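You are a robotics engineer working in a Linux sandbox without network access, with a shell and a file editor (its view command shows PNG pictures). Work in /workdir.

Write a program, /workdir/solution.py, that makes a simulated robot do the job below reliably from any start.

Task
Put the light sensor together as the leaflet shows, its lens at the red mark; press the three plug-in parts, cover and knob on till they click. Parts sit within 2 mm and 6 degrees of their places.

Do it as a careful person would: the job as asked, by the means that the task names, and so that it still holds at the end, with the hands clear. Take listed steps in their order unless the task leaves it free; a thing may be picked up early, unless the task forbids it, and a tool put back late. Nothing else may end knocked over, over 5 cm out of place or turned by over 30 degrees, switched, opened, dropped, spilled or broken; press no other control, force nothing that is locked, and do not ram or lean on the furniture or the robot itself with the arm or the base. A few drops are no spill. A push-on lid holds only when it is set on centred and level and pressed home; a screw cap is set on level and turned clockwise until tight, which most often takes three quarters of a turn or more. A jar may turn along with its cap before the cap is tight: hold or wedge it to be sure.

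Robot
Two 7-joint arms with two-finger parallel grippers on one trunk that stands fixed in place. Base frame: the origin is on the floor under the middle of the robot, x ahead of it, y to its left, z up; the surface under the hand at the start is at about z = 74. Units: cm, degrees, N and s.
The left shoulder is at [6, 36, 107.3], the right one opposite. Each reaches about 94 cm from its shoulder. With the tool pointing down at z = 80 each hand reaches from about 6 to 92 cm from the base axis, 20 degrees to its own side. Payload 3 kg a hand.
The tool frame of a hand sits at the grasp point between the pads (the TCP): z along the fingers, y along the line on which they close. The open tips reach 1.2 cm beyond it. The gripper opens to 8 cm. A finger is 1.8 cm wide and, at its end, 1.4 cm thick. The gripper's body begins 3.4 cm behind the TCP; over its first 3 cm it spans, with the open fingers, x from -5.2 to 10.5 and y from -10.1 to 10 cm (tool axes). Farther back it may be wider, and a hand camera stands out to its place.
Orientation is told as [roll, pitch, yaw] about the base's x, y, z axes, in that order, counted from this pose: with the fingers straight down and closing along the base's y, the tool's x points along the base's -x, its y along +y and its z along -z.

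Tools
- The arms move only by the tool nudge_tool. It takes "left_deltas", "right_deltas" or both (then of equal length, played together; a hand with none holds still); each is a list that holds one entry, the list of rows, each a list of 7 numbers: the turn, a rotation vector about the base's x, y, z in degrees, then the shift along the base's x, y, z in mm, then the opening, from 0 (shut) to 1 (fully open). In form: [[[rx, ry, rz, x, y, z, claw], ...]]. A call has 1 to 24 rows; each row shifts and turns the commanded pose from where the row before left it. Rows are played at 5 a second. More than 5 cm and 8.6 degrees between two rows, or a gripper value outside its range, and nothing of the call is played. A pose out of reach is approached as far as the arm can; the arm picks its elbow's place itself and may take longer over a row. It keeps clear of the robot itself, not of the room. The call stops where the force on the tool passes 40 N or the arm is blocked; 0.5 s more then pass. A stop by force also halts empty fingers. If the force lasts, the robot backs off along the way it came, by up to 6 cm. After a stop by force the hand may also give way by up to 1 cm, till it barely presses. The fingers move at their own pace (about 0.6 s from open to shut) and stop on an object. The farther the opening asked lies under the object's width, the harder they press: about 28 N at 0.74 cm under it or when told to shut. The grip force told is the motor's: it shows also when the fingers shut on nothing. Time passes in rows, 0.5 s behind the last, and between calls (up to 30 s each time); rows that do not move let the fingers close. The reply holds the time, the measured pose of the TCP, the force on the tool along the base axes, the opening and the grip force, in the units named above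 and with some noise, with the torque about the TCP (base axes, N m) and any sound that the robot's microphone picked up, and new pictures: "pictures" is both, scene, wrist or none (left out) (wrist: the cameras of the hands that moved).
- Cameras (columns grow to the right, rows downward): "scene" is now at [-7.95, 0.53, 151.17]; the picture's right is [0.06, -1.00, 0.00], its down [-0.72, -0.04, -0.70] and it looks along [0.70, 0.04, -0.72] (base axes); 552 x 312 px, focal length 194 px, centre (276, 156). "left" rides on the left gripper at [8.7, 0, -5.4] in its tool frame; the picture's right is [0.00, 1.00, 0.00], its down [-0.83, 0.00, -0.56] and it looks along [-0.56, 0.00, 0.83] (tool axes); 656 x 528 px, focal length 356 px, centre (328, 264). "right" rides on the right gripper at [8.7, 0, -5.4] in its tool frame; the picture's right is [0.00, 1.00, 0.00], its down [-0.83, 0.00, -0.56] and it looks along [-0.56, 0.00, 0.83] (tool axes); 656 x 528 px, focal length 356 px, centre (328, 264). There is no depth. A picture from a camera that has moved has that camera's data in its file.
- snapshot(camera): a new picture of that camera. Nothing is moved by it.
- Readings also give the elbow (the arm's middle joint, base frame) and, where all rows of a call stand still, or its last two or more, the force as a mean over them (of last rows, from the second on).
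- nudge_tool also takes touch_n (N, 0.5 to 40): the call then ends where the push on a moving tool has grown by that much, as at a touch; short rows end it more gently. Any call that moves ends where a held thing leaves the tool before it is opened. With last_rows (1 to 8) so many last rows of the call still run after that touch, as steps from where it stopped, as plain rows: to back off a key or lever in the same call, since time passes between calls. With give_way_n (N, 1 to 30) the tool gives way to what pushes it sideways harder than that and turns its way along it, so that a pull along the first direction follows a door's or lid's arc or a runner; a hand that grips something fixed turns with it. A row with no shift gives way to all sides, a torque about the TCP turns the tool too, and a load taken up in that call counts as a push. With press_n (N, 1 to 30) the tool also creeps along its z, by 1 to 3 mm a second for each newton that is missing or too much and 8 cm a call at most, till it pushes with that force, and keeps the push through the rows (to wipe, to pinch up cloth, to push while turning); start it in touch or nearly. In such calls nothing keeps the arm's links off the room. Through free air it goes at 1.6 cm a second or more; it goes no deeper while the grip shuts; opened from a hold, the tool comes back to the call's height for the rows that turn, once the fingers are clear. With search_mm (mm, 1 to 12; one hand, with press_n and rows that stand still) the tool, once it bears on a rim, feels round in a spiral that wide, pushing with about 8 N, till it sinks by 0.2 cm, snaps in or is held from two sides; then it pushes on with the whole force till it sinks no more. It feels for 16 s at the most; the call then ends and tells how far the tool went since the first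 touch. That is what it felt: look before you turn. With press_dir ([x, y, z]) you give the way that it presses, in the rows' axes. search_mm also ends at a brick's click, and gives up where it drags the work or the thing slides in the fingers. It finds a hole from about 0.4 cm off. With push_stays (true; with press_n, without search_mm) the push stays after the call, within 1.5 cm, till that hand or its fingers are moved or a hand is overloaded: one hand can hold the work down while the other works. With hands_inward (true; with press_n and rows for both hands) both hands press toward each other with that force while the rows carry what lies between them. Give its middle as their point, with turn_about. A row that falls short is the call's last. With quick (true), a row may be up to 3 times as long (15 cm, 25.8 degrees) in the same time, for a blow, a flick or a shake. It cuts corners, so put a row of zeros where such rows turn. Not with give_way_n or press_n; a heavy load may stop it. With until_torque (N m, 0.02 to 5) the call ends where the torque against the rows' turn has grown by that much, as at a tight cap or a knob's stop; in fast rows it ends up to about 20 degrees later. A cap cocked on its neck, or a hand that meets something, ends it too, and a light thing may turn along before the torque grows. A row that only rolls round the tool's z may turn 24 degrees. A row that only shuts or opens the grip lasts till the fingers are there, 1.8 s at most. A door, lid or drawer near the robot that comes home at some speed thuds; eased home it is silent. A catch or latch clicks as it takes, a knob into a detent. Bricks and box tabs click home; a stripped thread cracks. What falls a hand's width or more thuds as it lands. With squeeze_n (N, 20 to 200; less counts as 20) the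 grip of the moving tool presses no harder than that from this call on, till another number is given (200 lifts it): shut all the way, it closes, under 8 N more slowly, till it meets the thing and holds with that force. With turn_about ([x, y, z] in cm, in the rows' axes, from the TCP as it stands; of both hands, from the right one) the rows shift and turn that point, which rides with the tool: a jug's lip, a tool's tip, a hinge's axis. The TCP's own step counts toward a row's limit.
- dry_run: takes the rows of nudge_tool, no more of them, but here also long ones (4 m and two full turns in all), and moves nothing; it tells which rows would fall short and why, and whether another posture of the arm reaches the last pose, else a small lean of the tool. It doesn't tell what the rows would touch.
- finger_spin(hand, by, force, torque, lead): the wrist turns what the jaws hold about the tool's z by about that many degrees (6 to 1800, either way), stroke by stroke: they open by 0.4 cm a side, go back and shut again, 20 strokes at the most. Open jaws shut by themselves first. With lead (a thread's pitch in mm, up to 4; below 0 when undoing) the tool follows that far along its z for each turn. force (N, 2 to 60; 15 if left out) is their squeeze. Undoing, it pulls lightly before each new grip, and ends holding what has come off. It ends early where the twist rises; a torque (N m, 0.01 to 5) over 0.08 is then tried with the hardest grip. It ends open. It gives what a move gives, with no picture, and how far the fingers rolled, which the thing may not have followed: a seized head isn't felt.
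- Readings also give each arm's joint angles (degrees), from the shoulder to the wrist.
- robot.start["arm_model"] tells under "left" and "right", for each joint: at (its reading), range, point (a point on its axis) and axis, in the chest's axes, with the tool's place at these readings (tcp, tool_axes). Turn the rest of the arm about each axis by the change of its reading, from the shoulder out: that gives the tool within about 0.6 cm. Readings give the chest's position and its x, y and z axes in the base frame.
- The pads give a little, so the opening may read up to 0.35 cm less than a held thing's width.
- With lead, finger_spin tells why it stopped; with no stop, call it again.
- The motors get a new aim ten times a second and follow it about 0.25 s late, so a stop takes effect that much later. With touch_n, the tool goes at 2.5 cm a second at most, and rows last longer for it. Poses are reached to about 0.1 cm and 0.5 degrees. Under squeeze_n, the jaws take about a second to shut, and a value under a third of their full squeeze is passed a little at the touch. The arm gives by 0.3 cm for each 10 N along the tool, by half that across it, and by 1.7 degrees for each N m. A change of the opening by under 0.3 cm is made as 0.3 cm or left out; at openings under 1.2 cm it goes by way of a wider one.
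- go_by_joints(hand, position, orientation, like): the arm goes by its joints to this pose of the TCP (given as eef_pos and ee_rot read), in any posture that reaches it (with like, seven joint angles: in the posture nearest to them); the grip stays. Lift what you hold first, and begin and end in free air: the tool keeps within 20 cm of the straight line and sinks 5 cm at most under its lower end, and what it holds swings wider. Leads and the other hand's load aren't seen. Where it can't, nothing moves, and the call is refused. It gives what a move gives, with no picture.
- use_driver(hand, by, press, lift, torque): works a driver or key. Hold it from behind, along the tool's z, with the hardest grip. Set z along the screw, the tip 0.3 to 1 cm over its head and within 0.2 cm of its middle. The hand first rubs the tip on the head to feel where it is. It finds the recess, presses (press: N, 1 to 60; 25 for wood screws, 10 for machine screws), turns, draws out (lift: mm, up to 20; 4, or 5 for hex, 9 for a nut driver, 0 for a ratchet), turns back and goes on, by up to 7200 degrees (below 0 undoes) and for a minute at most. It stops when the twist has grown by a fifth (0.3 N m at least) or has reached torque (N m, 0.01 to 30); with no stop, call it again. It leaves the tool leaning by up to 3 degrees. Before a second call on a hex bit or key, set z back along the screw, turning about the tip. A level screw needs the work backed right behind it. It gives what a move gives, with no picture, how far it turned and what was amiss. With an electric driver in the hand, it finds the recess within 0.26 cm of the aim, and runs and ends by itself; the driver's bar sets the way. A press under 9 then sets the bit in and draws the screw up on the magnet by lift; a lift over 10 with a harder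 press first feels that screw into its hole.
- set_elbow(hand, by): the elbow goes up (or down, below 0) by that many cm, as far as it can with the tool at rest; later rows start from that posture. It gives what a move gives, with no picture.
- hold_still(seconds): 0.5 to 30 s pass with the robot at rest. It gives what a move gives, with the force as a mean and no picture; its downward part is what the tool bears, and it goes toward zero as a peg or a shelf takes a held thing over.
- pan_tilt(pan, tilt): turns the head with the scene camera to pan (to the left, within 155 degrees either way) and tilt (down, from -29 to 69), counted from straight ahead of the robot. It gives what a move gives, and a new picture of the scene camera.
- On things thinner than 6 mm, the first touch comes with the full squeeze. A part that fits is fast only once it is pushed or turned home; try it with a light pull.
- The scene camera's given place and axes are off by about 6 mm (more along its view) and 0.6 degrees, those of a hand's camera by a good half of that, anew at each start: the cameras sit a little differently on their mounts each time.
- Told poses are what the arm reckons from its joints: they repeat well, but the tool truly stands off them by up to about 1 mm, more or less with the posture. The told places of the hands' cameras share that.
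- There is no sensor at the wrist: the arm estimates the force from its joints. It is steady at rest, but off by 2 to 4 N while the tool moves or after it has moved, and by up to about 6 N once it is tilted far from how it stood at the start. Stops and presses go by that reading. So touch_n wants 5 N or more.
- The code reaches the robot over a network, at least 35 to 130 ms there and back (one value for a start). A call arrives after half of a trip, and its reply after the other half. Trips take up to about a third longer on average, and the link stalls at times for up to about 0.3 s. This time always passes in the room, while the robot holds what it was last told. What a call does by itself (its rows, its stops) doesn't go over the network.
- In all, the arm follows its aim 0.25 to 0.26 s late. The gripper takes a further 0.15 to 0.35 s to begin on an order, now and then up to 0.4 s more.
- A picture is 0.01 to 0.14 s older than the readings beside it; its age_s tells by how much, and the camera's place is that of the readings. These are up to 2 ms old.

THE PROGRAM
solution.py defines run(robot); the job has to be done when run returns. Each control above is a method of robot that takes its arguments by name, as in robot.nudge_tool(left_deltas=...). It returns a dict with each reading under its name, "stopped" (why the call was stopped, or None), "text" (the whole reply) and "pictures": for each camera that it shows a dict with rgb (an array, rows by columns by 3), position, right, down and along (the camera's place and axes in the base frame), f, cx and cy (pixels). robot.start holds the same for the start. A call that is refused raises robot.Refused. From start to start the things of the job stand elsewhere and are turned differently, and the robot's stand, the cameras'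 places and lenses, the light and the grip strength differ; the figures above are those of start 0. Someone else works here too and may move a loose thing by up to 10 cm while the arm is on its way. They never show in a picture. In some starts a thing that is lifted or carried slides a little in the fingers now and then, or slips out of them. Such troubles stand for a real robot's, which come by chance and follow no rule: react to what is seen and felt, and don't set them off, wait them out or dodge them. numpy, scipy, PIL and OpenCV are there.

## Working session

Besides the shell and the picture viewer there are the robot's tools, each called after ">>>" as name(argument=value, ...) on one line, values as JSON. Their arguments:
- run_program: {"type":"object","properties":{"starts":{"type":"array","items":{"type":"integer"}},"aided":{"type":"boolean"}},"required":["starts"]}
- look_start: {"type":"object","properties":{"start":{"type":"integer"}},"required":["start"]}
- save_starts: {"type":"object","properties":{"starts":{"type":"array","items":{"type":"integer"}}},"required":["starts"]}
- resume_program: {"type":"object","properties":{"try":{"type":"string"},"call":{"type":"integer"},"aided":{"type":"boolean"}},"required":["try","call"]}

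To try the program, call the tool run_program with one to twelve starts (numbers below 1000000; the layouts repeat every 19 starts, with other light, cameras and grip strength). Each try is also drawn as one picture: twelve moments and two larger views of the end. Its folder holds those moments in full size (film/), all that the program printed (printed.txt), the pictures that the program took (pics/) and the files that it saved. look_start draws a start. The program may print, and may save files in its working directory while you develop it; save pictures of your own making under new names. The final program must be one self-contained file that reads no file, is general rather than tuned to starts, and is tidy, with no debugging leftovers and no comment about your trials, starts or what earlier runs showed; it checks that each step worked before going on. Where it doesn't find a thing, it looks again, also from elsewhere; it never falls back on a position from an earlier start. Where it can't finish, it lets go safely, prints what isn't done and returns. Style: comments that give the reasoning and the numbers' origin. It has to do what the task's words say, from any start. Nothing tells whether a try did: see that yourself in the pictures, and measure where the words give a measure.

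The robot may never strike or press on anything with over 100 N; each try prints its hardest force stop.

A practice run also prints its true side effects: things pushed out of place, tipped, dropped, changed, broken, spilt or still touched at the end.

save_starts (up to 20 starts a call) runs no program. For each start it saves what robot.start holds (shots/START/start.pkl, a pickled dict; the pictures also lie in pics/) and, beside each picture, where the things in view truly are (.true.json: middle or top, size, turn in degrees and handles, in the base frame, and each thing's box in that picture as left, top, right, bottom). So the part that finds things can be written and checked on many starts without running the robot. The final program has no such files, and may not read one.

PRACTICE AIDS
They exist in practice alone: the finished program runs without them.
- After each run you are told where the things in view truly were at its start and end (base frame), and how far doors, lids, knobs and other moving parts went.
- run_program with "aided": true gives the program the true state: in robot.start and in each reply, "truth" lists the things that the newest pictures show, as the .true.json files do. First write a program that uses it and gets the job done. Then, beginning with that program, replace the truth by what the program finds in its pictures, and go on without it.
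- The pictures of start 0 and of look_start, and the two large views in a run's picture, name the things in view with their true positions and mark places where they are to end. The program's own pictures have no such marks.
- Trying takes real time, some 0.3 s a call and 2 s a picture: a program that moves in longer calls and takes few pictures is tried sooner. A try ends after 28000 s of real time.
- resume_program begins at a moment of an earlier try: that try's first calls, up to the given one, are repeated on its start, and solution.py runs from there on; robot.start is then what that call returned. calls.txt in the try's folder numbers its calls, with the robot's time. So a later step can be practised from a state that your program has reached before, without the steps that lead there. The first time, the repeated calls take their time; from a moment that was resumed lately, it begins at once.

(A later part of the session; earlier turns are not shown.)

```bash
cd /workdir && cat src/32_find.py src/40_arms.py src/42_relief.py
```

```text
# --------------------------------------------------------------------------
# Finding a part: colour says roughly how it lies, edges say exactly
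# --------------------------------------------------------------------------

# In this order the telling colours come first, and the dark parts are sought in what is left.
MAIN_STUFF = {"board": "board", "cover": "blue", "lens panel": "red", "relay": "orange", "plug": "green",
              "fuse": "yellow", "socket panel": "slate", "knob": "dark"}
SIDES = spread_directions(200).astype(np.float32)
CUBE_TURNS = Rotation.create_group("O").as_matrix()
# Every way that a part may lie, about 17 degrees apart.
ALL_TURNS = np.array([turn(Z, yaw) @ tool_axes(up, X + 0.1 * Y).T for yaw in range(0, 360, 15)
                      for up in np.vstack([np.eye(3), -np.eye(3), spread_directions(110)])])


class Fit(NamedTuple):
    place: np.ndarray
    gain: float     # cm2 of the right colour less those of the wrong one, summed over the views
    colour: float   # that as a share of the area in sight
    outline: float  # the share of the outline that lies on edges

    def merit(self):
        return self.gain * (0.5 + self.outline)

    def sure(self):
        return self.colour > 0.4 and self.outline > 0.6

    def likely(self):
        """Right fits lie well above these shares, and wrong ones have under 0.4 of their outline."""
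        return self.gain > 0.3 and self.colour > 0.15 and self.outline > 0.42


def ground(tray, points):
    """The height of the kit board, or beside it of the table, under the points."""
    beside = (np.abs((points - tray[:3, 3]) @ tray[:3, :2]) > TRAY_HALF).any(-1)
    return tray[2, 3] - TRAY_THICKNESS * beside


@functools.cache
def looks(name):
    """The middle of a part's main stuff, points on the part from there, their stuff, and for each
    of SIDES those that show and how large."""
    shape = SHAPES[name]
    points, normals, areas, stuffs = shape.surface(np.sqrt(shape.surface(0.3)[2].sum() / 420))
    cover = np.array([areas * np.maximum(normals @ side, 0) * ~shape.hides(points + 0.01 * normals, 100 * side)
                      for side in SIDES], np.float32)
    shown = np.argsort(-cover, axis=1)[:, :int(np.percentile((cover > 0).sum(1), 90))]
    main = np.vstack([solid.corners for solid in shape.solids if solid.stuff == MAIN_STUFF[name]])
    pivot = (main.min(0) + main.max(0)) / 2
    return (pivot, (points - pivot).astype(np.float32), np.array([STUFFS.index(s) for s in shape.stuffs])[stuffs],
            shown, np.take_along_axis(cover, shown, 1))


class Search:
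    """Looks for one part in some views, among other bodies whose places are known."""

    def __init__(self, name, views, bodies, tray):
        self.shape, self.main, self.tray = SHAPES[name], STUFFS.index(MAIN_STUFF[name]), tray
        self.pivot, self.points, self.stuffs, self.shown, self.cover = looks(name)
        self.twins, self.bodies = np.array(TWINS[name]), bodies
        self.sights = self.all_sights = [(view, *view.scenery(bodies)) for view in views]

    def score(self, middles, axes):
        """For each pose the area that speaks for it less that against it, and the area in sight (cm2)."""
        gain, seen = np.zeros((2, len(middles)))
        for view, blinds, known in self.sights:
            to_camera = inverse(view.camera)
            local, centres = (to_camera[:3, :3] @ axes).astype(np.float32), apply(to_camera, middles).astype(np.float32)
            side = (-(centres[:, None] @ local)[:, 0] @ SIDES.T).argmax(1)
            shown = self.shown[side]
            x, y, z = (local @ self.points[shown].transpose(0, 2, 1) + centres[..., None]).transpose(1, 0, 2)
            scale = np.float32(view.focal) / np.maximum(z, 0.1)
            u, v = ((a * scale + np.float32(c + 0.5)).astype(np.int32) for a, c in zip((x, y), view.centre))
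            inside = (u > 0) & (u < view.size[0]) & (v > 0) & (v < view.size[1])
            at, stuffs = (v * int(view.size[0]) + u) * inside, self.stuffs[shown]
            area = self.cover[side] * (inside & (z < blinds.take(at) + 0.4))
            evidence = EVIDENCE.take(stuffs * EVIDENCE.shape[1] + view.cells.take(at))
            # A colour that something else explains already is little reason for this part to be there.
            evidence[(evidence > 0) & KIN[stuffs, known.take(at)]] *= 0.2
            gain += (area * evidence).sum(1)
            seen += area.sum(1)
        # What would be sunk in the board or the table is out of sight, and has to count against a pose here.
        points = self.points[::5] @ axes.transpose(0, 2, 1) + middles[:, None]
        sunk = np.clip((ground(self.tray, points) - points[..., 2] - 0.05) / 0.15, 0, 1).mean(1)
        return gain - 4 * sunk * self.cover.sum(1).mean() * len(self.sights), seen

    def distinct(self, axes, gains, count, degrees):
        """Indices of the best orientations, none of them within so many degrees of a better one."""
        free, chosen = np.ones(len(axes), bool), []
        while len(chosen) < count and free.any():
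            chosen.append(np.where(free, gains, -np.inf).argmax())
            traces = axes.reshape(-1, 9) @ (axes[chosen[-1]] @ self.twins).reshape(-1, 9).T
            free &= traces.max(1) < 1 + 2 * np.cos(np.radians(degrees))
        return chosen

    def climb(self, middles, axes, spread, keep, rounds=9):
        """Random search from each start, narrowing as it goes; gives the `keep` best different poses."""
        chance, tries = np.random.default_rng(0), 36
        for step in range(rounds):
            scale = spread * 0.12 ** (step / (rounds - 1))
            shifts = chance.normal(size=(len(middles), tries, 3)) * scale
            spins = chance.normal(size=(len(middles), tries, 3)) * min(0.25, scale / (0.7 * self.shape.radius))
            shifts[:, 0] = spins[:, 0] = 0
            tried = Rotation.from_rotvec(spins.reshape(-1, 3)).as_matrix() @ np.repeat(axes, tries, 0)
            gain = self.score((middles[:, None] + shifts).reshape(-1, 3), tried)[0].reshape(-1, tries)
            elite = np.argsort(-gain, axis=1)[:, :4, None]
            middles = middles + np.take_along_axis(shifts, elite, 1).mean(1)
            axes = Rotation.from_rotvec(np.take_along_axis(spins, elite, 1).mean(1)).as_matrix() @ axes
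            best = self.distinct(axes, np.sort(gain)[:, -4:].mean(1), max(keep, int(0.75 * len(middles))), 12)
            middles, axes = middles[best], axes[best]
        return [pose(m - a @ self.pivot, a) for m, a in zip(middles[:keep], axes[:keep])]

    def spots(self, relief, count):
        """The likeliest places of the part's middle: on top of what is known, where most views see its main colour."""
        cell = 0.4
        grid = np.meshgrid(np.arange(-26, 22, cell), np.arange(-35, 35, cell), np.arange(0.25, 3, 0.5), indexing="ij")
        points, votes, voters = np.stack(grid, -1) + self.tray[:3, 3] * (1, 1, 0), 0, 1.5
        points[..., 2] += relief.under(points)
        for view, blinds, known in self.all_sights:
            local = apply(inverse(view.camera), points)
            pixels = view.pixels(local)
            seen = view.inside(pixels) & (local[..., 2] > 3) & (local[..., 2] < view.read(blinds, pixels) + 0.5)
            there = (EVIDENCE[self.main].take(view.cells) > 0) & ~KIN[self.main].take(known)
            votes, voters = votes + seen * view.read(there, pixels), voters + seen
        size = self.shape.radius / 3
        votes = (votes / voters) ** 3 * (points[..., 2] < self.tray[2, 3] + 6)
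        heaps = gaussian_filter(votes, (size / cell, size / cell, size / 0.7), mode="constant")
        found, least = [], max(0.001, 0.2 * heaps.max())
        while len(found) < count and heaps.max() > least:
            spot = peak = points[np.unravel_index(heaps.argmax(), heaps.shape)]
            for _ in range(4):  # on to the middle of the votes that one such part could cover
                near = np.linalg.norm((points - spot)[..., :2], axis=-1) < self.shape.radius
                spot = np.average(points[near], 0, votes[near] + 1e-9)
            heaps[near | (np.linalg.norm((points - peak)[..., :2], axis=-1) < self.shape.radius)] = 0
            found.append(spot)
        return found

    def focus(self, spot, count=5):
        """From here on only the nearest views that show the spot are used."""
        def rank(sight):
            view, blinds, _ = sight
            local = apply(inverse(view.camera), spot + self.shape.radius / 2 * np.vstack([np.eye(3), -X, -Y]))
            pixels = view.pixels(local)
            shows = view.inside(pixels) & (local[:, 2] > 2) & (local[:, 2] < view.read(blinds, pixels) + 0.5)
            return shows.mean() / np.linalg.norm(local[0])
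        self.sights = [sight for sight in sorted(self.all_sights, key=rank, reverse=True)[:count] if rank(sight) > 0]

    def settle(self, place, firm=firmness(0.5, 20), reaches=(3, 2, 1.5, 1, 1, 0.7, 0.7)):
        """Fits the edges from a rough pose."""
        views, blinds = [s[0] for s in self.sights], [s[1] for s in self.sights]
        (place,), (outline,) = adjust([self.shape], [place], [firm], views, blinds, reaches)
        (gain,), (seen,) = self.score(apply(place, [self.pivot]), place[None, :3, :3])
        return Fit(place, gain, gain / (seen + 1e-3), outline)

    def around(self, spot):
        """The fits near a spot, best first, with nothing known of how the part is turned."""
        self.focus(spot, 4)
        middles = np.tile(spot, (len(ALL_TURNS), 1))
        # Each turn starts resting on the ground, unless the spot is clearly higher than that.
        floor = ground(self.tray, spot + self.shape.radius / 2 * np.array([X, Y, -X, -Y])).mean()
        middles[:, 2] = np.maximum(spot[2] - 0.6, floor - (ALL_TURNS[:, 2] @ self.points.T).min(1))
        best = self.distinct(ALL_TURNS, self.score(middles, ALL_TURNS)[0], 20, 30)
        place = self.climb(middles[best], ALL_TURNS[best], 0.2 + 0.12 * self.shape.radius, 1)[0]
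        self.focus(spot, 7)
        return self.look_alikes(self.polish(place, 0.35).place)

    def polish(self, place, spread):
        """The fit that colour and edges lead to from a pose that is off by about `spread` cm."""
        return self.settle(self.climb(apply(place, [self.pivot]), place[None, :3, :3], spread, 1, 12)[0])

    def look_alikes(self, place):
        """These parts are nearly boxes, so what fits next best is a quarter or a half turn away."""
        middles, axes = np.tile(apply(place, self.pivot), (24, 1)), place[:3, :3] @ CUBE_TURNS
        best = self.distinct(axes, self.score(middles, axes)[0], 10, 45)
        fits = [self.settle(rough) for rough in [place] + self.climb(middles[best], axes[best], 0.2, 4, 6)]
        best = self.distinct(np.array([fit.place[:3, :3] for fit in fits]), [fit.merit() for fit in fits], 4, 45)
        return [fits[i] for i in best]


def laid_flat(name, place, tray):
    """The pose made level and set on the ground if it is nearly so, which is surer than any fit; else None."""
    k = np.abs(place[2, :3]).argmax()
    up = place[:3, k] * np.sign(place[2, k])
    middle = apply(place, SHAPES[name].middle)
    level = turned_about(place, middle, Rotation.align_vectors([Z], [up])[0].as_matrix())
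    corners = apply(level, SHAPES[name].corners)
    drop = (corners[:, 2] - ground(tray, corners)).min()
    return shifted(level, -Z * drop) if up[2] > np.cos(np.radians(4)) and abs(drop) < 0.15 else None


# --------------------------------------------------------------------------
# The arms' geometry
# --------------------------------------------------------------------------

class Arm:
    """Forward and inverse kinematics from robot.start["arm_model"], for many poses at once."""

    def __init__(self, start, hand):
        model = start["arm_model"][hand]
        chest = pose(start["chest position"], np.array(start["chest axes"]).T)
        self.at = np.array(model["at"])
        self.points = apply(chest, model["point"])
        self.axes = unit(np.array(model["axis"]) @ chest[:3, :3].T)
        self.crosses = np.array([np.cross(np.eye(3), axis) for axis in self.axes])
        self.tool = chest @ pose(model["tcp"], Rotation.from_matrix(np.array(model["tool_axes"]).T).as_matrix())
        # Some room is left at each end for the straight moves that follow a planned posture;
        # joint 6 stays above 8 degrees, where the hand's camera is clear of the forearm.
        self.low, self.high = np.array(model["range"]).T + np.array([[6], [-6]])
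        self.low[5] = 8
        # Elbow up and the wrist straight: the middle of the postures that suit a table.
        self.easy = np.array([15, 30, 0, 100, 0, 70, -45.0])
        self.leeway = np.array([90, 90, 60, 110, 130, 85, 170.0])

    def forward(self, joints):
        """The tool's poses, and a point on each joint's axis with the axis."""
        angles = np.radians(np.atleast_2d(joints) - self.at)[:, :, None, None]
        turns = np.eye(3) + np.sin(angles) * self.crosses + (1 - np.cos(angles)) * (self.crosses @ self.crosses)
        axes, shift = np.tile(np.eye(3), (len(turns), 1, 1)), np.zeros((len(turns), 3))
        points, ways = [], []
        for j in range(7):
            points.append(axes @ self.points[j] + shift)
            ways.append(axes @ self.axes[j])
            axes = axes @ turns[:, j]
            shift = points[-1] - axes @ self.points[j]
        tools = np.tile(np.eye(4), (len(turns), 1, 1))
        tools[:, :3, :3], tools[:, :3, 3] = axes @ self.tool[:3, :3], axes @ self.tool[:3, 3] + shift
        return tools, np.stack(points, 1), np.stack(ways, 1)

    def solve(self, tools, joints, rounds=36, ease=0.25):
        """Damped least squares from the given joints; the spare joint drifts toward the easy posture."""
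        joints = np.array(joints, float)
        for step in range(rounds):
            now, points, ways = self.forward(joints)
            spin = Rotation.from_matrix(tools[:, :3, :3] @ now[:, :3, :3].transpose(0, 2, 1)).as_rotvec()
            error = np.hstack([(tools[:, :3, 3] - now[:, :3, 3]) / 30, spin])  # 30 cm count as a radian
            jacobian = np.concatenate([np.cross(ways, now[:, None, :3, 3] - points) / 30, ways], 2).transpose(0, 2, 1)
            free = np.ones_like(joints)
            drift = -ease * (step < rounds - 8) * self._strain(joints, 3)
            for _ in range(2):  # a joint that would run into its limit is left out of the second try
                held = jacobian * free[:, None]
                rest = error - (held @ drift[..., None])[..., 0]
                pull = np.linalg.solve(held @ held.transpose(0, 2, 1) + 4e-4 * np.eye(6), rest[..., None])
                change = free * drift + (held.transpose(0, 2, 1) @ pull)[..., 0]
                free = free * ~(((joints <= self.low) & (change < 0)) | ((joints >= self.high) & (change > 0)))
            change *= np.minimum(1, 0.4 / (np.abs(change).max(1, keepdims=True) + 1e-9))
            joints = np.clip(joints + np.degrees(change), self.low, self.high)
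        return joints, np.linalg.norm(error, axis=1) < 0.003

    def _strain(self, joints, power):
        return ((joints - self.easy) / self.leeway) ** power

    def postures(self, tools, now=None):
        """The best posture for each tool pose and its cost (infinite: out of reach)."""
        tools = np.asarray(tools)
        seeds = [self.easy + [0, 0, 0, 0, wrist, 0, roll] for wrist, roll in ((0, -100), (0, 100), (80, -60), (80, 90))]
        seeds = np.array(seeds + ([] if now is None else [now]))
        joints, reached = self.solve(np.repeat(tools, len(seeds), 0), np.tile(seeds, (len(tools), 1)))
        room = np.minimum(joints - self.low, self.high - joints)
        cost = self._strain(joints, 4).sum(1) + (np.maximum(0, 1 - room / 15) ** 2).sum(1)
        if now is not None:
            cost += np.abs(joints - now).max(1) / 300
        cost = np.where(reached, cost, np.inf).reshape(len(tools), -1)
        best = cost.argmin(1)
        return joints.reshape(len(tools), -1, 7)[np.arange(len(tools)), best], cost.min(1)

    def balls(self, joints):
        """Balls that wrap the arm from the shoulder to the flange: centres and radii."""
        tools, points, _ = self.forward(joints)
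        shoulder, elbow, wrist = points[:, 1], points[:, 3], points[:, 5]
        centres = [shoulder + t * (elbow - shoulder) for t in (0, 0.33, 0.67, 1)]
        centres += [elbow + t * (wrist - elbow) for t in (0.25, 0.5, 0.75, 1)]
        centres += [tools[:, :3, 3] - back * tools[:, :3, 2] for back in (23, 15)]
        return np.stack(centres, 1), np.array([11, 9, 10, 11, 9, 8, 10, 10, 6.5, 6.5])


# --------------------------------------------------------------------------
# Room for the hands. They always come from above, so a map of heights will do.
# --------------------------------------------------------------------------

class Relief:
    """How high the bodies stand over a square of the table, `half` cm each way from `middle`."""

    def __init__(self, bodies, table, middle, half, cell):
        self.corner, self.cell, self.count = np.array(middle[:2]) - half, cell, int(2 * half / cell)
        self.heights, self.maps = np.full((self.count, self.count), table, np.float32), {}
        for shape, place in bodies:
            for solid in shape.solids:
                for face, normal in zip(solid.faces, solid.planes[:, :3] @ place[:3, :3].T):
                    if normal[2] > 0.01:
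                        self._draw_face(apply(place, face), normal)

    def _draw_face(self, rim, normal):
        cells = (rim[:, :2] - self.corner) / self.cell
        (i0, j0), (i1, j1) = np.clip([cells.min(0), cells.max(0) + 2], 0, self.count).astype(int)
        if i1 > i0 and j1 > j0:
            mask = np.zeros((i1 - i0, j1 - j0), np.uint8)
            cv2.fillConvexPoly(mask, np.rint((cells - (i0, j0))[:, ::-1] * 16).astype(np.int32), 1, shift=4)
            along = normal[0] * (np.arange(i0, i1)[:, None] - cells[0, 0]) + normal[1] * (np.arange(j0, j1) - cells[0, 1])
            heights = np.minimum(rim[0, 2] - along * self.cell / normal[2], rim[:, 2].max())
            self.heights[i0:i1, j0:j1] = np.maximum(self.heights[i0:i1, j0:j1], heights * mask)

    def under(self, points, margin=0.0):
        """The greatest height within `margin` of each point."""
        if margin not in self.maps:
            size = 2 * int(round(margin / self.cell)) + 1
            self.maps[margin] = cv2.dilate(self.heights, cv2.getStructuringElement(cv2.MORPH_ELLIPSE, (size, size)))
        i, j = (np.clip(((points[..., k] - np.float32(self.corner[k])) / self.cell + 0.5).astype(np.int32),
                        0, self.count - 1) for k in (0, 1))
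        return self.maps[margin].take(i * self.count + j)

    def lift(self, points, margin):
        """How far each set of points has to rise to be clear (below 0: how far it may sink)."""
        return (self.under(points, margin) - points[..., 2]).max(-1)


def skin(shape, spacing):
    """Points all over a shape, its corners first."""
    return np.vstack([shape.corners, shape.edge_points, shape.surface(spacing)[0]]).astype(np.float32)


def carried(poses, points):
    """The same points, or a set of its own, for each of many poses."""
    poses = poses.astype(np.float32)
    return points @ poses[:, :3, :3].transpose(0, 2, 1) + poses[:, None, :3, 3]


# The room that a finger passes through on its way in along the tool's z, with y counted from the pad's face.
PAD_THICKNESS = 1.45
SWEEP = Shape([box(PAD_HALF, (0, PAD_THICKNESS), (PAD_BACK, TIP), "dark"),
               Solid([(s * half, y, z) for z, half, outer in ((PAD_BACK, 0.93, 1.55), (-1.7, 1.0, 2.25), (-3.4, 1.05, 2.6))
                      for s in SIGNS for y in (0, outer)], "grey")], 0.25)
SWEEP_SKIN, PALM_SKIN = skin(SWEEP, 0.45), skin(Shape(PALM.solids, 1.5), 2.2)


def finger_points(widths, gaps, points=SWEEP_SKIN):
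    """For each width, points of the room that both fingers need to open from it by the gap on each side."""
    points = np.tile(points, (len(widths), 1, 1))
    points[..., 1] += np.c_[widths] / 2 + np.reshape(gaps, (-1, 1)) * np.minimum(points[..., 1] / PAD_THICKNESS, 1)
    return np.hstack([points, points * np.float32([1, -1, 1])])


def finger_distance(points, widths, gaps):
    """How far the nearest of each set of points (in the tool's axes) lies from that room."""
    folded = points.copy()
    folded[..., 1] = np.abs(points[..., 1]) - np.c_[widths] / 2
    folded[..., 1] -= np.clip(folded[..., 1] - PAD_THICKNESS / 2, 0, np.reshape(gaps, (-1, 1)))
    folded = folded.reshape(-1, 3).T
    distances = [(s.planes[:, :3].astype(np.float32) @ folded + s.planes[:, 3:].astype(np.float32)).max(0) for s in SWEEP.solids]
    return np.minimum(*distances).reshape(points.shape[:2]).min(1)
```

```bash
cd /workdir && cat src/44_grasps.py src/46_plan.py
```

```text
# --------------------------------------------------------------------------
# Grasps. A clamp is a pair of opposite faces; a grasp is a pose of the tool
# on it, in the part's own axes.
# --------------------------------------------------------------------------

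def flats(middle, half, closings):
    """The clamps of a box: their axes (y across the two faces) and their half sizes along these."""
    turns = [tool_axes(Z if name != "z" else X, np.eye(3)["xyz".index(name)]) for name in closings]
    return [(pose(middle, axes), np.abs(axes.T) @ half) for axes in turns]


def rounds(middle, axis, radius, half_length, step):
    """The clamps of a cylinder. It touches along a line, which counts as 0.6 cm wide so that it lies well on the pad."""
    return [(pose(middle, turn(axis, angle) @ tool_axes(axis, X)), np.array([0.3, radius, half_length]))
            for angle in range(0, 180, step)]


def plug_in_clamps(name):
    body, foot = (solid.corners.max(0) for solid in SHAPES[name].solids[:2])
    return (flats((0, 0, (body[2] + foot[2]) / 2), body - Z * (body[2] + foot[2]) / 2, "xy")
            + flats((0, 0, 0.36), foot - Z * 0.36, "xy") + flats((0, 0, body[2] / 2), (*foot[:2] - 0.05, body[2] / 2), "z"))


PLATE_CLAMPS = flats((0, 0, 1.8), (1.94, 0.148, 1.66), "xy") + flats((0, 0, 1.73), (1.9, 0.12, 1.73), "z")
CLAMPS = {
    "board": flats((0, 0, 1.26), (0.7, 0.7, 1.1), "xy") + flats((0, 0, 0.08), (2.2, 4.3, 0.08), "x"),
    **{name: plug_in_clamps(name) for name in SOCKETS},
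    "lens panel": PLATE_CLAMPS + rounds(BOSS + 0.43 * Y, Y, 1.11, 0.28, 15),
    "socket panel": PLATE_CLAMPS + rounds(BOSS - 0.95 * Y, Y, 0.61, 0.5, 30) + flats(BOSS - 0.65 * Y, (0.4, 0.8, 0.4), "y"),
    "cover": flats((0, 0, 1.335), (2.6, 5.5, 1.335), "x"),
    "knob": rounds((0, 0, 0.6), Z, 0.81, 0.6, 15) + flats((0, 0, 0.655), (0.55, 0.55, 0.655), "z"),
}
# `way` numbers the tool's orientations; `gap` is how far each finger opens beyond the width;
# `twin` says which of TWINS the part is seated as; `short` how far the hand has to stop short of its aim.
GRASP = np.dtype([("tool", float, (4, 4)), ("clamp", float, (4, 4)), ("half", float, 3), ("width", float), ("way", int),
                  ("gap", float), ("twin", int), ("short", float), ("cost", float)])
# The part of a pad that is trusted to hold, in cells of 0.1 cm.
PAD = np.array([(x, 0, z) for x in np.arange(-0.75, 0.8, 0.1) for z in np.arange(TIP - 0.1, PAD_BACK + 0.08, -0.1)], np.float32)


def inverses(poses):
    return np.linalg.inv(poses)


def backed(tools, distances):
    """Tool poses drawn back along their own z."""
    tools = tools.copy()
    tools[..., :3, 3] -= tools[..., :3, 2] * np.asarray(distances)[..., None]
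    return tools


def grip_cost(name, grasps):
    """Low for a wide patch of pad on the faces, near the part's middle; infinite for too small a patch."""
    local = carried(inverses(grasps["clamp"]) @ grasps["tool"], PAD)[..., ::2]
    cover = np.clip((grasps["half"][:, None, ::2] - np.abs(local)) / 0.1 + 0.5, 0, 1).prod(-1)
    area = cover.sum(1) * 0.01 + 1e-6
    patch = carried(grasps["tool"], (cover @ PAD * 0.01 / area[:, None])[:, None].astype(np.float32))[:, 0]
    lever = np.linalg.norm(patch - SHAPES[name].middle, axis=1)
    return np.where(area > 0.1, 0.2 / area + 0.02 * lever ** 2, np.inf), patch


@functools.cache
def all_grasps(name):
    """Each clamp from every side, 15 degrees apart, at several depths and offsets, where the part itself leaves room."""
    shape, found = SHAPES[name], []
    points = np.vstack([shape.corners, shape.surface(max(0.2, shape.radius / 14))[0]]).astype(np.float32)
    for way, ((clamp, half), angle) in enumerate(itertools.product(CLAMPS[name], range(0, 360, 15))):
        axes = turn(Y, angle)
        wide, _, deep = np.abs(axes.T) @ half
        places = [(aside, 0, depth - deep - TIP) for aside in np.linspace(-1, 1, 17) * (wide + 0.55)
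                  for depth in (0.45, 0.55, 0.65, 0.8, 1.0, 1.3, 1.65) if depth < 2 * deep + 0.5]
        grasps = np.zeros(len(places), GRASP)
        grasps["tool"] = clamp @ pose(axes=axes)
        grasps["tool"][:, :3, 3] += np.array(places) @ grasps["tool"][0, :3, :3].T
        grasps["clamp"], grasps["half"], grasps["width"], grasps["way"] = clamp, half, 2 * half[1], 2 * way
        local = apply(inverse(clamp @ pose(axes=axes)), points)
        beside = local[np.abs(local[:, 1]) > half[1] + 0.04]
        x, z = (beside[:, k] - np.array(places)[:, k:k + 1] for k in (0, 2))
        free = ~((np.abs(x) < PAD_HALF + 0.08) & (z < TIP + 0.04)).any(1)
        found.append(grasps[free & (local[:, 2].min() - np.array(places)[:, 2] > -3.1)])
    grasps = np.concatenate(found)
    grasps["cost"] = grip_cost(name, grasps)[0]
    return grasps[np.isfinite(grasps["cost"])]


def either_way_round(grasps):
    """The fingers fit the same with the camera on the other side."""
    other = grasps.copy()
    other["tool"], other["way"] = other["tool"] @ pose(axes=turn(Z, 180)), other["way"] + 1
    return np.concatenate([grasps, other])


def cheapest(grasps, count):
    """The best so many for each way of the tool, best first."""
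    grasps = grasps[np.isfinite(grasps["cost"])]
    grasps = grasps[np.argsort(grasps["cost"], kind="stable")]
    order = np.argsort(grasps["way"], kind="stable")
    ways = grasps["way"][order]
    return grasps[np.sort(order[np.arange(len(ways)) - np.searchsorted(ways, ways) < count])]


# --------------------------------------------------------------------------
# Planning: which hand takes a part how, and whether the other hand has to
# take it over before it can go into its seat
# --------------------------------------------------------------------------

# Ever tighter ways for the fingers: the gap beside the part, the margin from other things, and what that costs.
SQUEEZES = ((0.5, 0.3, 0), (0.35, 0.15, 0.15), (0.22, 0.1, 0.4), (0.15, 0.05, 0.9))
MOST_TILT = 52        # degrees; beyond this the wrist comes down on the table
PALM_MARGIN = 0.75    # the palm's points lie about twice this far apart
HANDOVER_GAP = 0.35
# A panel may be let go this far above its seat: its slots guide it the rest of the way.
EARLY = {"lens panel": 1.7, "socket panel": 1.7}


def other_hand(hand):
    return HANDS[1 - HANDS.index(hand)]


def side_of(hand):
    return Y if hand == "left" else -Y


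def tilts(tools):
    return np.degrees(np.arccos(np.clip(-tools[..., 2, 2], -1, 1)))


class Route(NamedTuple):
    cost: float
    hand: str                   # takes the part from where it lies, or holds it already
    grasp: np.void
    final: np.void = None       # the grasp that seats it: the same hand's, or with a meeting the other's
    meeting: np.ndarray = None  # where the part is when it changes hands


class Room:
    """The free room among some bodies: coarse over the whole table, fine about one spot."""

    def __init__(self, kit, bodies, spot=None):
        self.kit = kit
        self.coarse = Relief(bodies, kit.table, kit.tray[:3, 3], 50, 0.25)
        self.fine = None if spot is None else Relief(bodies, kit.table, spot, 11, 0.05)

    def palm_lift(self, tools):
        return self.coarse.lift(carried(tools, PALM_SKIN), PALM_MARGIN) + 0.3

    def finger_lift(self, tools, widths, gap, margin):
        return self.fine.lift(carried(tools, finger_points(widths, gap)), margin)

    def hand_lift(self, tools, opening, load=None):
        """For moves through the air, where the coarse map will do; `load` are points that ride with the tool."""
        points = [PALM_SKIN, finger_points([opening], 0, SWEEP_SKIN[::3])[0]] + ([] if load is None else [load])
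        return self.coarse.lift(carried(tools, np.vstack(points).astype(np.float32)), 2 * PALM_MARGIN)


class Planner:
    def __init__(self, kit, arms):
        self.kit, self.arms = kit, arms

    def postures(self, hand, tools, now=None):
        """The arm's postures and their costs, infinite also where it would touch the leaflet or the table."""
        joints, costs = self.arms[hand].postures(tools, now)
        centres, radii = self.arms[hand].balls(joints)
        gaps = LEAFLET.distance(apply(inverse(self.kit.leaflet), centres.reshape(-1, 3))).reshape(centres.shape[:2])
        clear = (np.minimum(gaps, centres[..., 2] - self.kit.table - 2) > radii).all(1)
        return joints, np.where(clear, costs, np.inf)

    def with_arm(self, hand, grasps, tools):
        """The grasps that this arm reaches, with its cost added; one solution serves for each way of the tool."""
        if len(grasps):
            _, first, which = np.unique(tools[:, :3, :3].reshape(-1, 9).round(2) + 0.0, axis=0,
                                        return_index=True, return_inverse=True)
            grasps = grasps.copy()
            grasps["cost"] += 0.3 * self.postures(hand, tools[first])[1][which.ravel()]
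        return grasps[np.isfinite(grasps["cost"])]

    def picks(self, name, place, bodies):
        """The grasps by which a part can be taken from where it lies, each as deep as the things round it allow."""
        room, grasps = Room(self.kit, bodies, apply(place, SHAPES[name].middle)), all_grasps(name)
        grasps = grasps[tilts(place @ grasps["tool"]) < MOST_TILT]
        best = grasps.copy()
        best["cost"], todo = np.inf, np.arange(len(grasps))
        for gap, margin, penalty in SQUEEZES:
            todo = todo[best["cost"][todo] > grasps["cost"][todo] + penalty]
            tried = grasps[todo]
            for _ in range(2):  # backing off along a leaning tool brings other things under it
                tools = place @ tried["tool"]
                lift = room.finger_lift(tools, tried["width"], gap, margin)
                back = np.maximum(lift + 0.02, 0) / -tools[:, 2, 2]
                tried["tool"], tried["short"] = backed(tried["tool"], back), tried["short"] + back
            tried["gap"] = gap
            tried["cost"] = np.where(lift < 0.05, grip_cost(name, tried)[0] + penalty, np.inf)
            better = tried["cost"] < best["cost"][todo]
            best[todo[better]] = tried[better]
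        _, first = np.unique(best["tool"][:, :3].reshape(-1, 12).round(2) + 0.0, axis=0, return_index=True)
        best = either_way_round(cheapest(best[first], 40))
        tools = place @ best["tool"]
        best["cost"] += 0.4 * (tilts(tools) / 45) ** 2
        return best[room.palm_lift(tools) < 0]

    def finals(self, name, grasps, room):
        """Of the grasps, those that leave room at the seat, for each way round that the part may go in."""
        seats = np.array([self.kit.seat(name) @ pose(axes=twin) for twin in TWINS[name][::max(1, len(TWINS[name]) // 12)]])
        grasps = grasps[tilts(seats[0] @ grasps["tool"]) < MOST_TILT]
        # The push that seats it should pass through the pads, or the part turns between them.
        lever = np.linalg.norm(grip_cost(name, grasps)[1][:, :2], axis=1)
        grasps["cost"] += 0.6 * (tilts(seats[0] @ grasps["tool"]) / 45) ** 2 + (0.3 if name in EARLY else 2) * lever ** 2
        found = []
        for twin, seat in enumerate(seats):
            tried, tools = grasps.copy(), seat @ grasps["tool"]
            extra, palm = np.full(len(grasps), np.inf), room.palm_lift(tools)
            for gap, margin, penalty in SQUEEZES[1:]:
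                short = np.maximum(palm, room.finger_lift(tools, grasps["width"], gap, margin) + 0.08).clip(0)
                cost = np.where(short <= EARLY.get(name, 0), penalty + 0.1 * short, np.inf)
                better = cost < extra
                extra[better], tried["gap"][better], tried["short"][better] = cost[better], gap, short[better]
            tried["cost"], tried["twin"] = tried["cost"] + extra, twin * len(TWINS[name]) // len(seats)
            found.append(tried[np.isfinite(extra)])
        return np.concatenate(found)

    def seat_tools(self, name, finals):
        twins = np.array([pose(axes=twin) for twin in TWINS[name]])
        return self.kit.seat(name) @ twins[finals["twin"]] @ finals["tool"]

    def route(self, name, holds, bodies):
        """The cheapest way to the seat from `holds`: for each hand, the grasps that it can have the part by."""
        room, routes = Room(self.kit, bodies, self.kit.seat(name)[:3, 3]), []
        for hand, grasps in holds.items():
            finals = self.finals(name, cheapest(grasps, 12), room)
            finals = finals[np.argsort(finals["cost"])[:400]]
            finals = self.with_arm(hand, finals, self.seat_tools(name, finals))
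            if len(finals):
                final = finals[finals["cost"].argmin()]
                routes.append(Route(final["cost"], hand, grasps[(grasps["tool"] == final["tool"]).all((1, 2))][0], final))
        if not routes or min(route.cost for route in routes) > HANDOVER_COST + 0.8:
            finals = all_grasps(name)
            finals = finals[(tilts(self.kit.seat(name) @ finals["tool"]) < 35)
                            & (np.linalg.norm(grip_cost(name, finals)[1][:, :2], axis=1) < 0.15 + np.abs(
                                finals["clamp"][:, 1, 3]))]
            finals = self.finals(name, either_way_round(finals), room)
            for hand, grasps in holds.items():
                takes = self.with_arm(other_hand(hand), finals, self.seat_tools(name, finals))
                takes = takes[np.argsort(takes["cost"])]
                takes = takes[np.sort(np.unique(takes["tool"].reshape(-1, 16), axis=0, return_index=True)[1])]
                routes += self.handovers(hand, grasps, cheapest(takes, 10), room, min([r.cost for r in routes] + [9]))
        return min(routes, key=lambda route: route.cost, default=None)

    def handovers(self, hand, gives, takes, room, bound):
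        """Routes cheaper than `bound` on which the other hand's fingers find room beside this hand's."""
        i, j = np.nonzero(gives["tool"][:, :3, 2] @ takes["tool"][:, :3, 2].T < 0.3)  # else the palms meet
        costs = gives["cost"][i] + takes["cost"][j] + HANDOVER_COST
        order, routes, meetings = np.argsort(costs), [], {}
        for chunk in np.array_split(order, len(order) // 3000 + 1):
            chunk = chunk[costs[chunk] < bound - 0.2]
            for points in (SWEEP_SKIN[:8], SWEEP_SKIN):
                give, take = gives[i[chunk]], takes[j[chunk]]
                apart = fingers_apart(give, take, points)
                chunk, apart = chunk[apart > 0.09], apart[apart > 0.09]
            totals = costs[chunk] + 0.06 / (apart - 0.04)
            for total, k in sorted(zip(totals, chunk)):
                give, take = gives[i[k]], takes[j[k]]
                if total < bound - 0.1 and len(meetings) < 60:
                    if (give["way"], take["way"]) not in meetings:
                        meetings[give["way"], take["way"]] = self.meeting(hand, give, take, room)
                    cost, place = meetings[give["way"], take["way"]]
                    if total + cost < bound:
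                        bound = total + cost
                        routes.append(Route(bound, hand, give, take, place))
        return routes

    def meeting(self, hand, give, take, room):
        """Where the part changes hands, and the cost: low over the free table before the kit, each arm on its own side."""
        tools = np.array([give["tool"], take["tool"]])
        for one, two in ((0, 1), (1, 0)):
            points = np.vstack([PALM_SKIN, finger_points([(give, take)[one]["width"]], HANDOVER_GAP)[0]])
            if PALM.distance(apply(inverse(tools[two]) @ tools[one], points)).min() < 0.6:
                return np.inf, None
        across = unit(tools[0, :3, 2] - tools[1, :3, 2])
        aligned = Rotation.align_vectors([-side_of(hand)], [across])[0].as_matrix()
        spot = np.array([self.kit.tray[0, 3] - TRAY_HALF[0] - 5, 0, self.kit.table])
        places = np.array([pose(spot, turn(Z, yaw) @ turn(X, roll) @ turn(Y, pitch) @ aligned)
                           for yaw, roll in ((0, 0), (-30, 0), (30, 0), (0, -20), (0, 20)) for pitch in range(0, 360, 30)])
        lifts = np.maximum(*(room.hand_lift(places @ tool, 8) for tool in tools)) + 2
        places[:, 2, 3] += lifts
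        places = places[np.argsort(lifts)[:24]]
        costs, balls = 0.02 * np.sort(lifts)[:24], []
        for arm, tool in zip((hand, other_hand(hand)), tools):
            joints, cost = self.postures(arm, places @ tool)
            costs += 0.3 * cost
            balls.append(self.arms[arm].balls(joints))
        (ours, radii), (theirs, _) = balls
        gaps = np.linalg.norm(ours[:, :, None] - theirs[:, None], axis=-1) - radii - radii[:, None]
        costs[gaps.min((1, 2)) < 1] = np.inf
        return costs.min(), places[costs.argmin()]


HANDOVER_COST = 0.6


def fingers_apart(gives, takes, points):
    """For each pair of grasps, the least distance between the two hands' fingers."""
    if not len(gives):
        return np.zeros(0)
    theirs = carried(inverses(takes["tool"]) @ gives["tool"], finger_points(gives["width"], HANDOVER_GAP, points))
    return finger_distance(theirs, takes["width"], HANDOVER_GAP)
```

```bash
cd /workdir && cat src/50_rig.py src/55_kit.py src/60_hands.py
```

```text
# --------------------------------------------------------------------------
# The robot's controls, in terms of poses as the arms tell them
# --------------------------------------------------------------------------

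class Trouble(Exception):
    """A step didn't work out; the work is taken up again from a fresh look."""


FULL_OPENING = 8.0
ROW_SHIFT, ROW_TURN, MOST_ROWS = 3.0, 7.0, 24  # well under the 5 cm and 8.6 degrees that a row may have


def difference(start, goal):
    """The turn (degrees) and the shift (cm) from one pose to another, in the base's axes."""
    return Rotation.from_matrix(goal[:3, :3] @ start[:3, :3].T).as_rotvec(degrees=True), goal[:3, 3] - start[:3, 3]


class Rig:
    def __init__(self, robot):
        self.robot, self.now, self.clicks = robot, robot.start, 0
        self.asked = dict.fromkeys(HANDS, FULL_OPENING)

    def tool(self, hand):
        return told_tool(self.now, hand)

    def joints(self, hand):
        return np.array(self.now[hand + "_joint angles"])

    def opening(self, hand):
        return self.now[hand + "_grip_width"]

    def call(self, control, **arguments):
        """Gives why the call was stopped, or None."""
        try:
            self.now = getattr(self.robot, control)(**arguments)
        except self.robot.Refused as refusal:
            raise Trouble(f"{control} was refused: {refusal}") from None
        self.clicks += "click" in self.now["text"]
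        return self.now["stopped"]

    def play(self, hand, rows, **options):
        for first in range(0, len(rows), MOST_ROWS):
            deltas = [[*map(float, row), float(self.asked[hand] / FULL_OPENING)] for row in rows[first:first + MOST_ROWS]]
            if stopped := self.call("nudge_tool", **{hand + "_deltas": [deltas]}, **options):
                return stopped

    def follow(self, hand, poses, step=ROW_SHIFT, **options):
        """Straight lines through the poses, in rows of at most `step` cm."""
        rows = []
        for start, goal in zip([self.tool(hand), *poses], poses):
            spin, shift = difference(start, goal)
            count = int(max(np.linalg.norm(shift) / step, np.linalg.norm(spin) / ROW_TURN)) + 1
            rows += [np.r_[spin, 10 * shift] / count] * count
        return self.play(hand, rows, **options)

    def move(self, hand, poses, step=ROW_SHIFT, **options):
        """As `follow`, where nothing should be in the way."""
        if stopped := self.follow(hand, poses, step, **options):
            raise Trouble(stopped)

    def settle(self, hand, goal):
        """The joints stick, so a move ends up to 0.1 cm off; a few corrections bring that to 0.03."""
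        for _ in range(6):
            spin, shift = difference(self.tool(hand), goal)
            if np.linalg.norm(shift) < 0.03 and np.linalg.norm(spin) < 0.6:
                return
            if np.linalg.norm(shift) > 0.5 or np.linalg.norm(spin) > 3:
                raise Trouble(f"the {hand} hand fell short of its aim")
            self.play(hand, [0.7 * np.r_[spin * (np.linalg.norm(spin) > 0.4), 10 * shift]])

    def probe(self, hand, shift, force, step=0.1):
        """Moves on till the push has grown by `force`, which the stop then lets off; gives the cm left to go."""
        goal = shifted(self.tool(hand), shift)
        self.follow(hand, [goal], step, touch_n=force)
        return (goal - self.tool(hand))[:3, 3] @ unit(shift)

    def grip(self, hand, opening):
        """The fingers begin up to 0.75 s late and take 0.6 s: four still rows and the 0.5 s behind them cover that."""
        self.asked[hand] = min(opening, FULL_OPENING)
        self.play(hand, np.zeros((4, 6)))

    def picture(self, hand):
        self.play(hand, np.zeros((2, 6)), pictures="wrist")
        return self.now


# --------------------------------------------------------------------------
# What is known of the kit, and how pictures keep that up to date
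# --------------------------------------------------------------------------

class Held(NamedTuple):
    name: str
    hand: str
    grasp: np.void  # as measured: its "tool" is where the hand truly has the part


class Kit:
    def __init__(self, tray):
        self.tray = self.base = tray
        self.leaflet = shifted(tray, (TRAY_HALF[0] + 2, 0, -TRAY_THICKNESS))  # as near as it could stand, till it is seen
        self.places, self.seated, self.held = {}, [], None
        self.mounts = {hand: np.eye(4) for hand in HANDS}
        self.errors = {hand: np.eye(4) for hand in HANDS}  # from the told tool to the true one, as last seen
        self.whites = dict.fromkeys(HANDS)

    @property
    def table(self):
        return self.tray[2, 3] - TRAY_THICKNESS

    def seat(self, name):
        """Where a part belongs. The board has some play on its pins, so what goes onto it follows the board."""
        if "board" in self.seated and name in (*SOCKETS, "knob"):
            off = to_twist(inverse(self.seat("board")) @ self.places["board"]) * (1, 1, 0, 0, 0, 1)
            return self.base @ from_twist(off) @ pose(SEATS[name])
        return self.base @ pose(SEATS[name])

    def bodies(self, *without):
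        fixed = [(SHAPES["tray"], self.tray), (SHAPES["base"], self.base), (LEAFLET, self.leaflet)]
        return fixed + [(SHAPES[name], place) for name, place in self.places.items() if name not in without]

    def obstacles(self, *without):
        return self.bodies(*without) + [(BYSTANDERS, self.tray)]

    def calibrate(self, views):
        """Fits the kit board, the base and how both cameras sit, all at once; then finds the leaflet."""
        level = firmness(1, (0.1, 0.1, 2))
        blinds = [view.blinds([]) for view in views]
        (rough,), _ = adjust([Shape([SLAB], 0.5)], [find_tray(views)[1]], [level], views, blinds, (8, 8, 6, 4, 3, 2), mounts=True)
        shapes = [SHAPES["tray"], SHAPES["base"]]
        blinds = [view.blinds([(shape, rough) for shape in shapes]) for view in views]
        ways = [rough, rough @ pose(axes=turn(Z, 180))]
        tray = max(ways, key=lambda way: adjust(shapes[:1], [way], [level], views, blinds, (2, 1))[1][0])
        for view in views:
            view.balance([(shapes[0], tray)], None)
            self.whites[view.source] = view.white
        mark = np.array([(x, y, 0.25) for x in (-0.6, 0, 0.6) for y in (3.3, 3.7, 4.1)])
        red = EVIDENCE[STUFFS.index("red")]
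        base = max(ways, key=lambda way: sum(red[view.read(view.cells, view.project(apply(way, mark)))].sum() for view in views))
        (self.tray, self.base), found = adjust(shapes, [tray, base], [level, firmness(0.2, (0.1, 0.1, 1))], views, blinds,
                                               (2, 1.5, 1, 1, 0.7, 0.7, 0.7), mounts=True, slack=True)
        if found.min() < 0.5:
            raise Trouble("the kit board and the base aren't clearly seen")
        self.mounts.update({view.source: view.mount for view in views})
        self.leaflet = find_leaflet(views, self.tray)[1]

    def see(self, reading, hand):
        """The hand's picture, its camera placed by the kit board and the base in it."""
        view = View(reading, hand, self.mounts[hand])
        bodies = self.bodies()
        if self.held:
            bodies.append((SHAPES[self.held.name], view.tools[self.held.hand] @ inverse(self.held.grasp["tool"])))
        anchors = bodies[:2] + [(SHAPES[name], self.places[name]) for name in self.seated]
        adjust(*zip(*anchors), [None] * len(anchors), [view], [view.blinds(bodies)], (4, 3, 2, 1.5, 1, 0.7, 0.7), slack=True)
        view.balance(bodies, self.whites[hand])
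        self.whites[hand], self.errors[hand] = view.white, view.tool @ inverse(view.tools[hand])
        return view

    def search(self, name, views):
        return Search(name, views, self.bodies(name), self.tray)

    def find(self, name, views):
        """Looks for a part anywhere in the views; tells whether it was found."""
        self.places.pop(name, None)
        search, fits = self.search(name, views), []
        for spot in search.spots(Room(self, self.bodies()).coarse, 5):
            fits.append(search.around(spot)[0])
            if fits[-1].sure():
                break
        best = max(fits, key=lambda fit: fit.colour + fit.outline, default=None)
        if best and best.likely():
            self.places[name] = best.place
        return name in self.places

    def refit(self, name, views):
        """Fits a part where it was last seen, if it is still there."""
        search = self.search(name, views)
        fit = search.look_alikes(search.polish(self.places[name], 0.2).place)[0]
        if fit.likely():
            self.places[name] = self.rested(name, search, fit.place)
        return fit.likely()

    def rested(self, name, search, place):
        flat = laid_flat(name, place, self.tray)
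        if flat is None:
            return place
        return search.settle(flat, firmness((0.2, 0.2, 0.01), (0.1, 0.1, 5), flat[:3, :3].T), (1, 0.7, 0.7)).place

    def miss(self, name):
        """How far a part is from its seat: cm aside, cm too high, and degrees."""
        seat, place, middle = self.seat(name), self.places[name], SHAPES[name].middle
        off = apply(inverse(seat) @ place, middle) - middle
        angle = min(angle_between(seat @ pose(axes=twin), place) for twin in TWINS[name])
        return np.linalg.norm(off[:2]), off[2], tilts(place @ pose(axes=DOWN)) if name == "knob" else angle

    def measure_hold(self, name, grasp, views):
        """The grasp as the pictures of the holding hand show it, or None if the part isn't in it.

        The pads centre and square the part, so it is only free to slide and turn between them."""
        search, tool = self.search(name, views), views[-1].tool
        place = tool @ inverse(squared(grasp))
        axes = grasp["tool"][:3, :3]
        fit = search.settle(place, firmness((0.08, 0.02, 0.08), (1, 4, 1), axes), (3, 2, 1.5, 1, 0.7, 0.7))
        if not fit.sure():
            slid = search.settle(search.polish(place, 0.5).place, firmness(0.3, 10), (1, 0.7))
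            fit = slid if slid.merit() > 1.15 * fit.merit() else fit
        if not fit.likely():
            return None
        grasp = grasp.copy()
        grasp["tool"] = inverse(fit.place) @ tool
        return grasp


def squared(grasp):
    """The grasp's tool pose with the faces flat on the pads and midway between them."""
    local = inverse(grasp["clamp"]) @ grasp["tool"]
    closing = Y * np.sign(local[1, 1])
    return grasp["clamp"] @ pose(local[:3, 3] * (1, 0, 1), tool_axes(local[:3, 2] * (1, 0, 1), closing))


# --------------------------------------------------------------------------
# Moving about and looking
# --------------------------------------------------------------------------

CLEARANCE = 1.2  # cm kept between a travelling hand, or its load, and all below it
LOOK_DISTANCE = 7.0  # a hand's camera looks straight at what lies this far beyond the TCP


class Hands:
    """Moves the hands by true poses. One hand works over the kit at a time; the other waits aside."""

    def __init__(self, rig, kit):
        self.rig, self.kit = rig, kit
        self.planner = Planner(kit, {hand: Arm(rig.robot.start, hand) for hand in HANDS})

    def tool(self, hand):
        return self.kit.errors[hand] @ self.rig.tool(hand)

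    def told(self, hand, tool):
        return inverse(self.kit.errors[hand]) @ tool

    def look(self, hand):
        return self.kit.see(self.rig.picture(hand), hand)

    def line(self, hand, tool, step=ROW_SHIFT, **options):
        self.rig.move(hand, [self.told(hand, tool)], step, **options)

    def exactly(self, hand, tool, step=1.0):
        self.line(hand, tool, step)
        self.rig.settle(hand, self.told(hand, tool))

    def load(self, hand):
        held = self.kit.held
        return apply(inverse(held.grasp["tool"]), SHAPES[held.name].corners) if held and held.hand == hand else None

    def path(self, hand, goal, joints):
        """Poses from here to the goal: straight up, across just above everything, straight down.

        The tool turns the way round that its last joint does, and keeps its turning away from the leaflet."""
        start, now = self.tool(hand), self.rig.joints(hand)
        axes = self.planner.arms[hand].forward(np.linspace(now, joints, 30))[0][:, :3, :3]
        yaw = Rotation.from_matrix(axes[1:] @ axes[:-1].transpose(0, 2, 1)).as_rotvec(degrees=True)[:, 2].sum()
        rest = difference(pose(axes=turn(Z, yaw)) @ start, goal)[0]
        shift, room, paths = goal[:3, 3] - start[:3, 3], Room(self.kit, self.kit.obstacles()), []
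        for bulge in (0, 7, 14):
            count = int(max((np.linalg.norm(shift) + 2 * bulge) / ROW_SHIFT, (abs(yaw) + np.linalg.norm(rest)) / ROW_TURN)) + 3
            tools = np.array([pose(start[:3, 3] + t * shift - bulge * np.sin(np.pi * t) * X,
                                   turn(rest, t) @ turn(Z, (t - 1) * yaw) @ turn(Z, yaw) @ start[:3, :3])
                              for t in np.linspace(0, 1, count)])
            lifts = room.hand_lift(tools, max(self.rig.opening(hand), self.rig.asked[hand]), self.load(hand)) + CLEARANCE
            lifts = np.minimum(np.maximum.accumulate(lifts), np.maximum.accumulate(lifts[::-1])[::-1]).clip(0)
            tools[:, 2, 3] += lifts
            paths.append((lifts.max() + 0.25 * bulge, [*tools, goal]))
        return min(paths, key=lambda path: path[0])[1]

    def travel(self, hand, goal):
        for _ in range(2):
            (joints,), (cost,) = self.planner.postures(hand, [goal], self.rig.joints(hand))
            if np.isinf(cost):
                raise Trouble(f"the {hand} arm can't reach there")
            self.rig.move(hand, [self.told(hand, tool) for tool in self.path(hand, goal, joints)])
            spin, shift = difference(self.tool(hand), goal)
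            if np.linalg.norm(shift) < 0.4 and np.linalg.norm(spin) < 2:
                return
            self.change_posture(hand, goal, joints)
        raise Trouble(f"the {hand} hand didn't get there")

    def change_posture(self, hand, goal, joints):
        """Where a joint has run out, the arm unwinds by its joints, far from everything."""
        away = self.rest_pose(hand)[:3, 3] - 8 * Z
        self.rig.move(hand, [shifted(self.rig.tool(hand), 8 * Z), pose(away, self.rig.tool(hand)[:3, :3])])
        like = self.planner.arms[hand].solve(pose(away, goal[:3, :3])[None], [joints])[0][0]
        angles = Rotation.from_matrix(goal[:3, :3] @ DOWN).as_euler("xyz", degrees=True)
        self.rig.call("go_by_joints", hand=hand, position=away.tolist(), orientation=angles.tolist(), like=like.tolist())

    def rest_pose(self, hand):
        return pose(np.array([42, 0, self.kit.table + 30]) + 32 * side_of(hand), DOWN)

    def park(self, hand):
        if np.linalg.norm(difference(self.tool(hand), self.rest_pose(hand))[1]) > 2:
            self.travel(hand, self.rest_pose(hand))

    def take_turn(self, hand):
        self.park(other_hand(hand))

    def survey(self, see):
        """Pictures of each half of the kit from four sides. With the hands turning about the
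        vertical they also show how the cameras sit."""
        views = []
        for hand in HANDS:
            self.take_turn(hand)
            self.rig.asked[hand] = FULL_OPENING
            target = self.kit.tray[:3, 3] + 3 * X + 12 * side_of(hand)
            outward = unit((target - self.planner.arms[hand].points[0]) * (1, 1, 0))
            for yaw in np.array([70, 0, -80, -170]) * side_of(hand)[1]:
                # A far target is reached with the fingers leaning outward.
                axes = [turn(np.cross(outward, Z), lean) @ turn(Z, yaw) @ DOWN for lean in (0, 10, 20, 30)]
                tools = np.array([pose(target - a @ apply(CAMERA, 25 * Z), a) for a in axes])
                tools[:, 2, 3] += (Room(self.kit, self.kit.obstacles()).hand_lift(tools, FULL_OPENING) + CLEARANCE).clip(0)
                costs = self.planner.postures(hand, tools)[1] + 0.3 * np.arange(4)
                if np.isfinite(costs.min()):
                    self.travel(hand, tools[costs.argmin()])
                    views.append(see(hand))
        return views

    def viewpoints(self, hand, name, count):
        """Tool poses from which the camera sees most of a part, from directions well apart."""
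        shape, place = SHAPES[name], self.kit.places[name]
        middle, distance = apply(place, shape.middle), LOOK_DISTANCE + max(0, shape.radius - 3)
        tools = backed(np.array([pose(middle, turn(Z, yaw) @ turn(Y, lean) @ DOWN)
                                 for yaw in range(0, 360, 30) for lean in (-25, -10, 5, 20)]), distance)
        lifts = (Room(self.kit, self.kit.obstacles()).hand_lift(tools, FULL_OPENING) + CLEARANCE).clip(0)
        tools[:, 2, 3] += lifts
        joints, costs = self.planner.postures(hand, tools, self.rig.joints(hand))
        costs = 0.15 * costs + 0.08 * lifts + np.where(lifts > 7, np.inf, 0)
        points, normals, areas, _ = shape.surface(shape.radius / 4)
        points, normals, eyes = apply(place, points + 0.02 * normals), normals @ place[:3, :3].T, (tools @ CAMERA)[:, :3, 3]
        shows = np.array([(unit(eye - points) * normals).sum(1).clip(0) ** 0.5 * areas for eye in eyes])
        for body, where in self.kit.bodies()[1:]:
            local = apply(inverse(where), points)
            shows *= [~body.hides(local, eye) for eye in apply(inverse(where), eyes)]
        shows, sights, fresh, chosen = shows / (shows.sum(1).max() + 1e-9), unit(eyes - middle), np.ones(len(points)), []
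        for _ in range(count):
            apart = np.min([np.linalg.norm(sights - sights[k], axis=1) for k in chosen] + [np.ones(len(tools))], 0)
            worth = (shows @ fresh + 0.3) * apart - costs - np.where(apart < 0.3, np.inf, 0)
            if np.isfinite(worth.max()):
                chosen.append(worth.argmax())
                fresh = fresh * np.where(shows[chosen[-1]] > 0, 0.6, 1)
        chosen.sort(key=lambda k: joints[k, 6])
        if chosen and abs(joints[chosen[-1], 6] - self.rig.joints(hand)[6]) < abs(joints[chosen[0], 6] - self.rig.joints(hand)[6]):
            chosen.reverse()
        return tools[chosen]

    def close_ups(self, name, count, hand=None):
        hand = hand or ("left" if self.kit.places[name][1, 3] > 0 else "right")
        self.take_turn(hand)
        self.rig.asked[hand], views = FULL_OPENING, []
        for tool in self.viewpoints(hand, name, count):
            self.travel(hand, tool)
            views.append(self.look(hand))
        if not views:
            raise Trouble(f"no view of the {name}")
        return views
```

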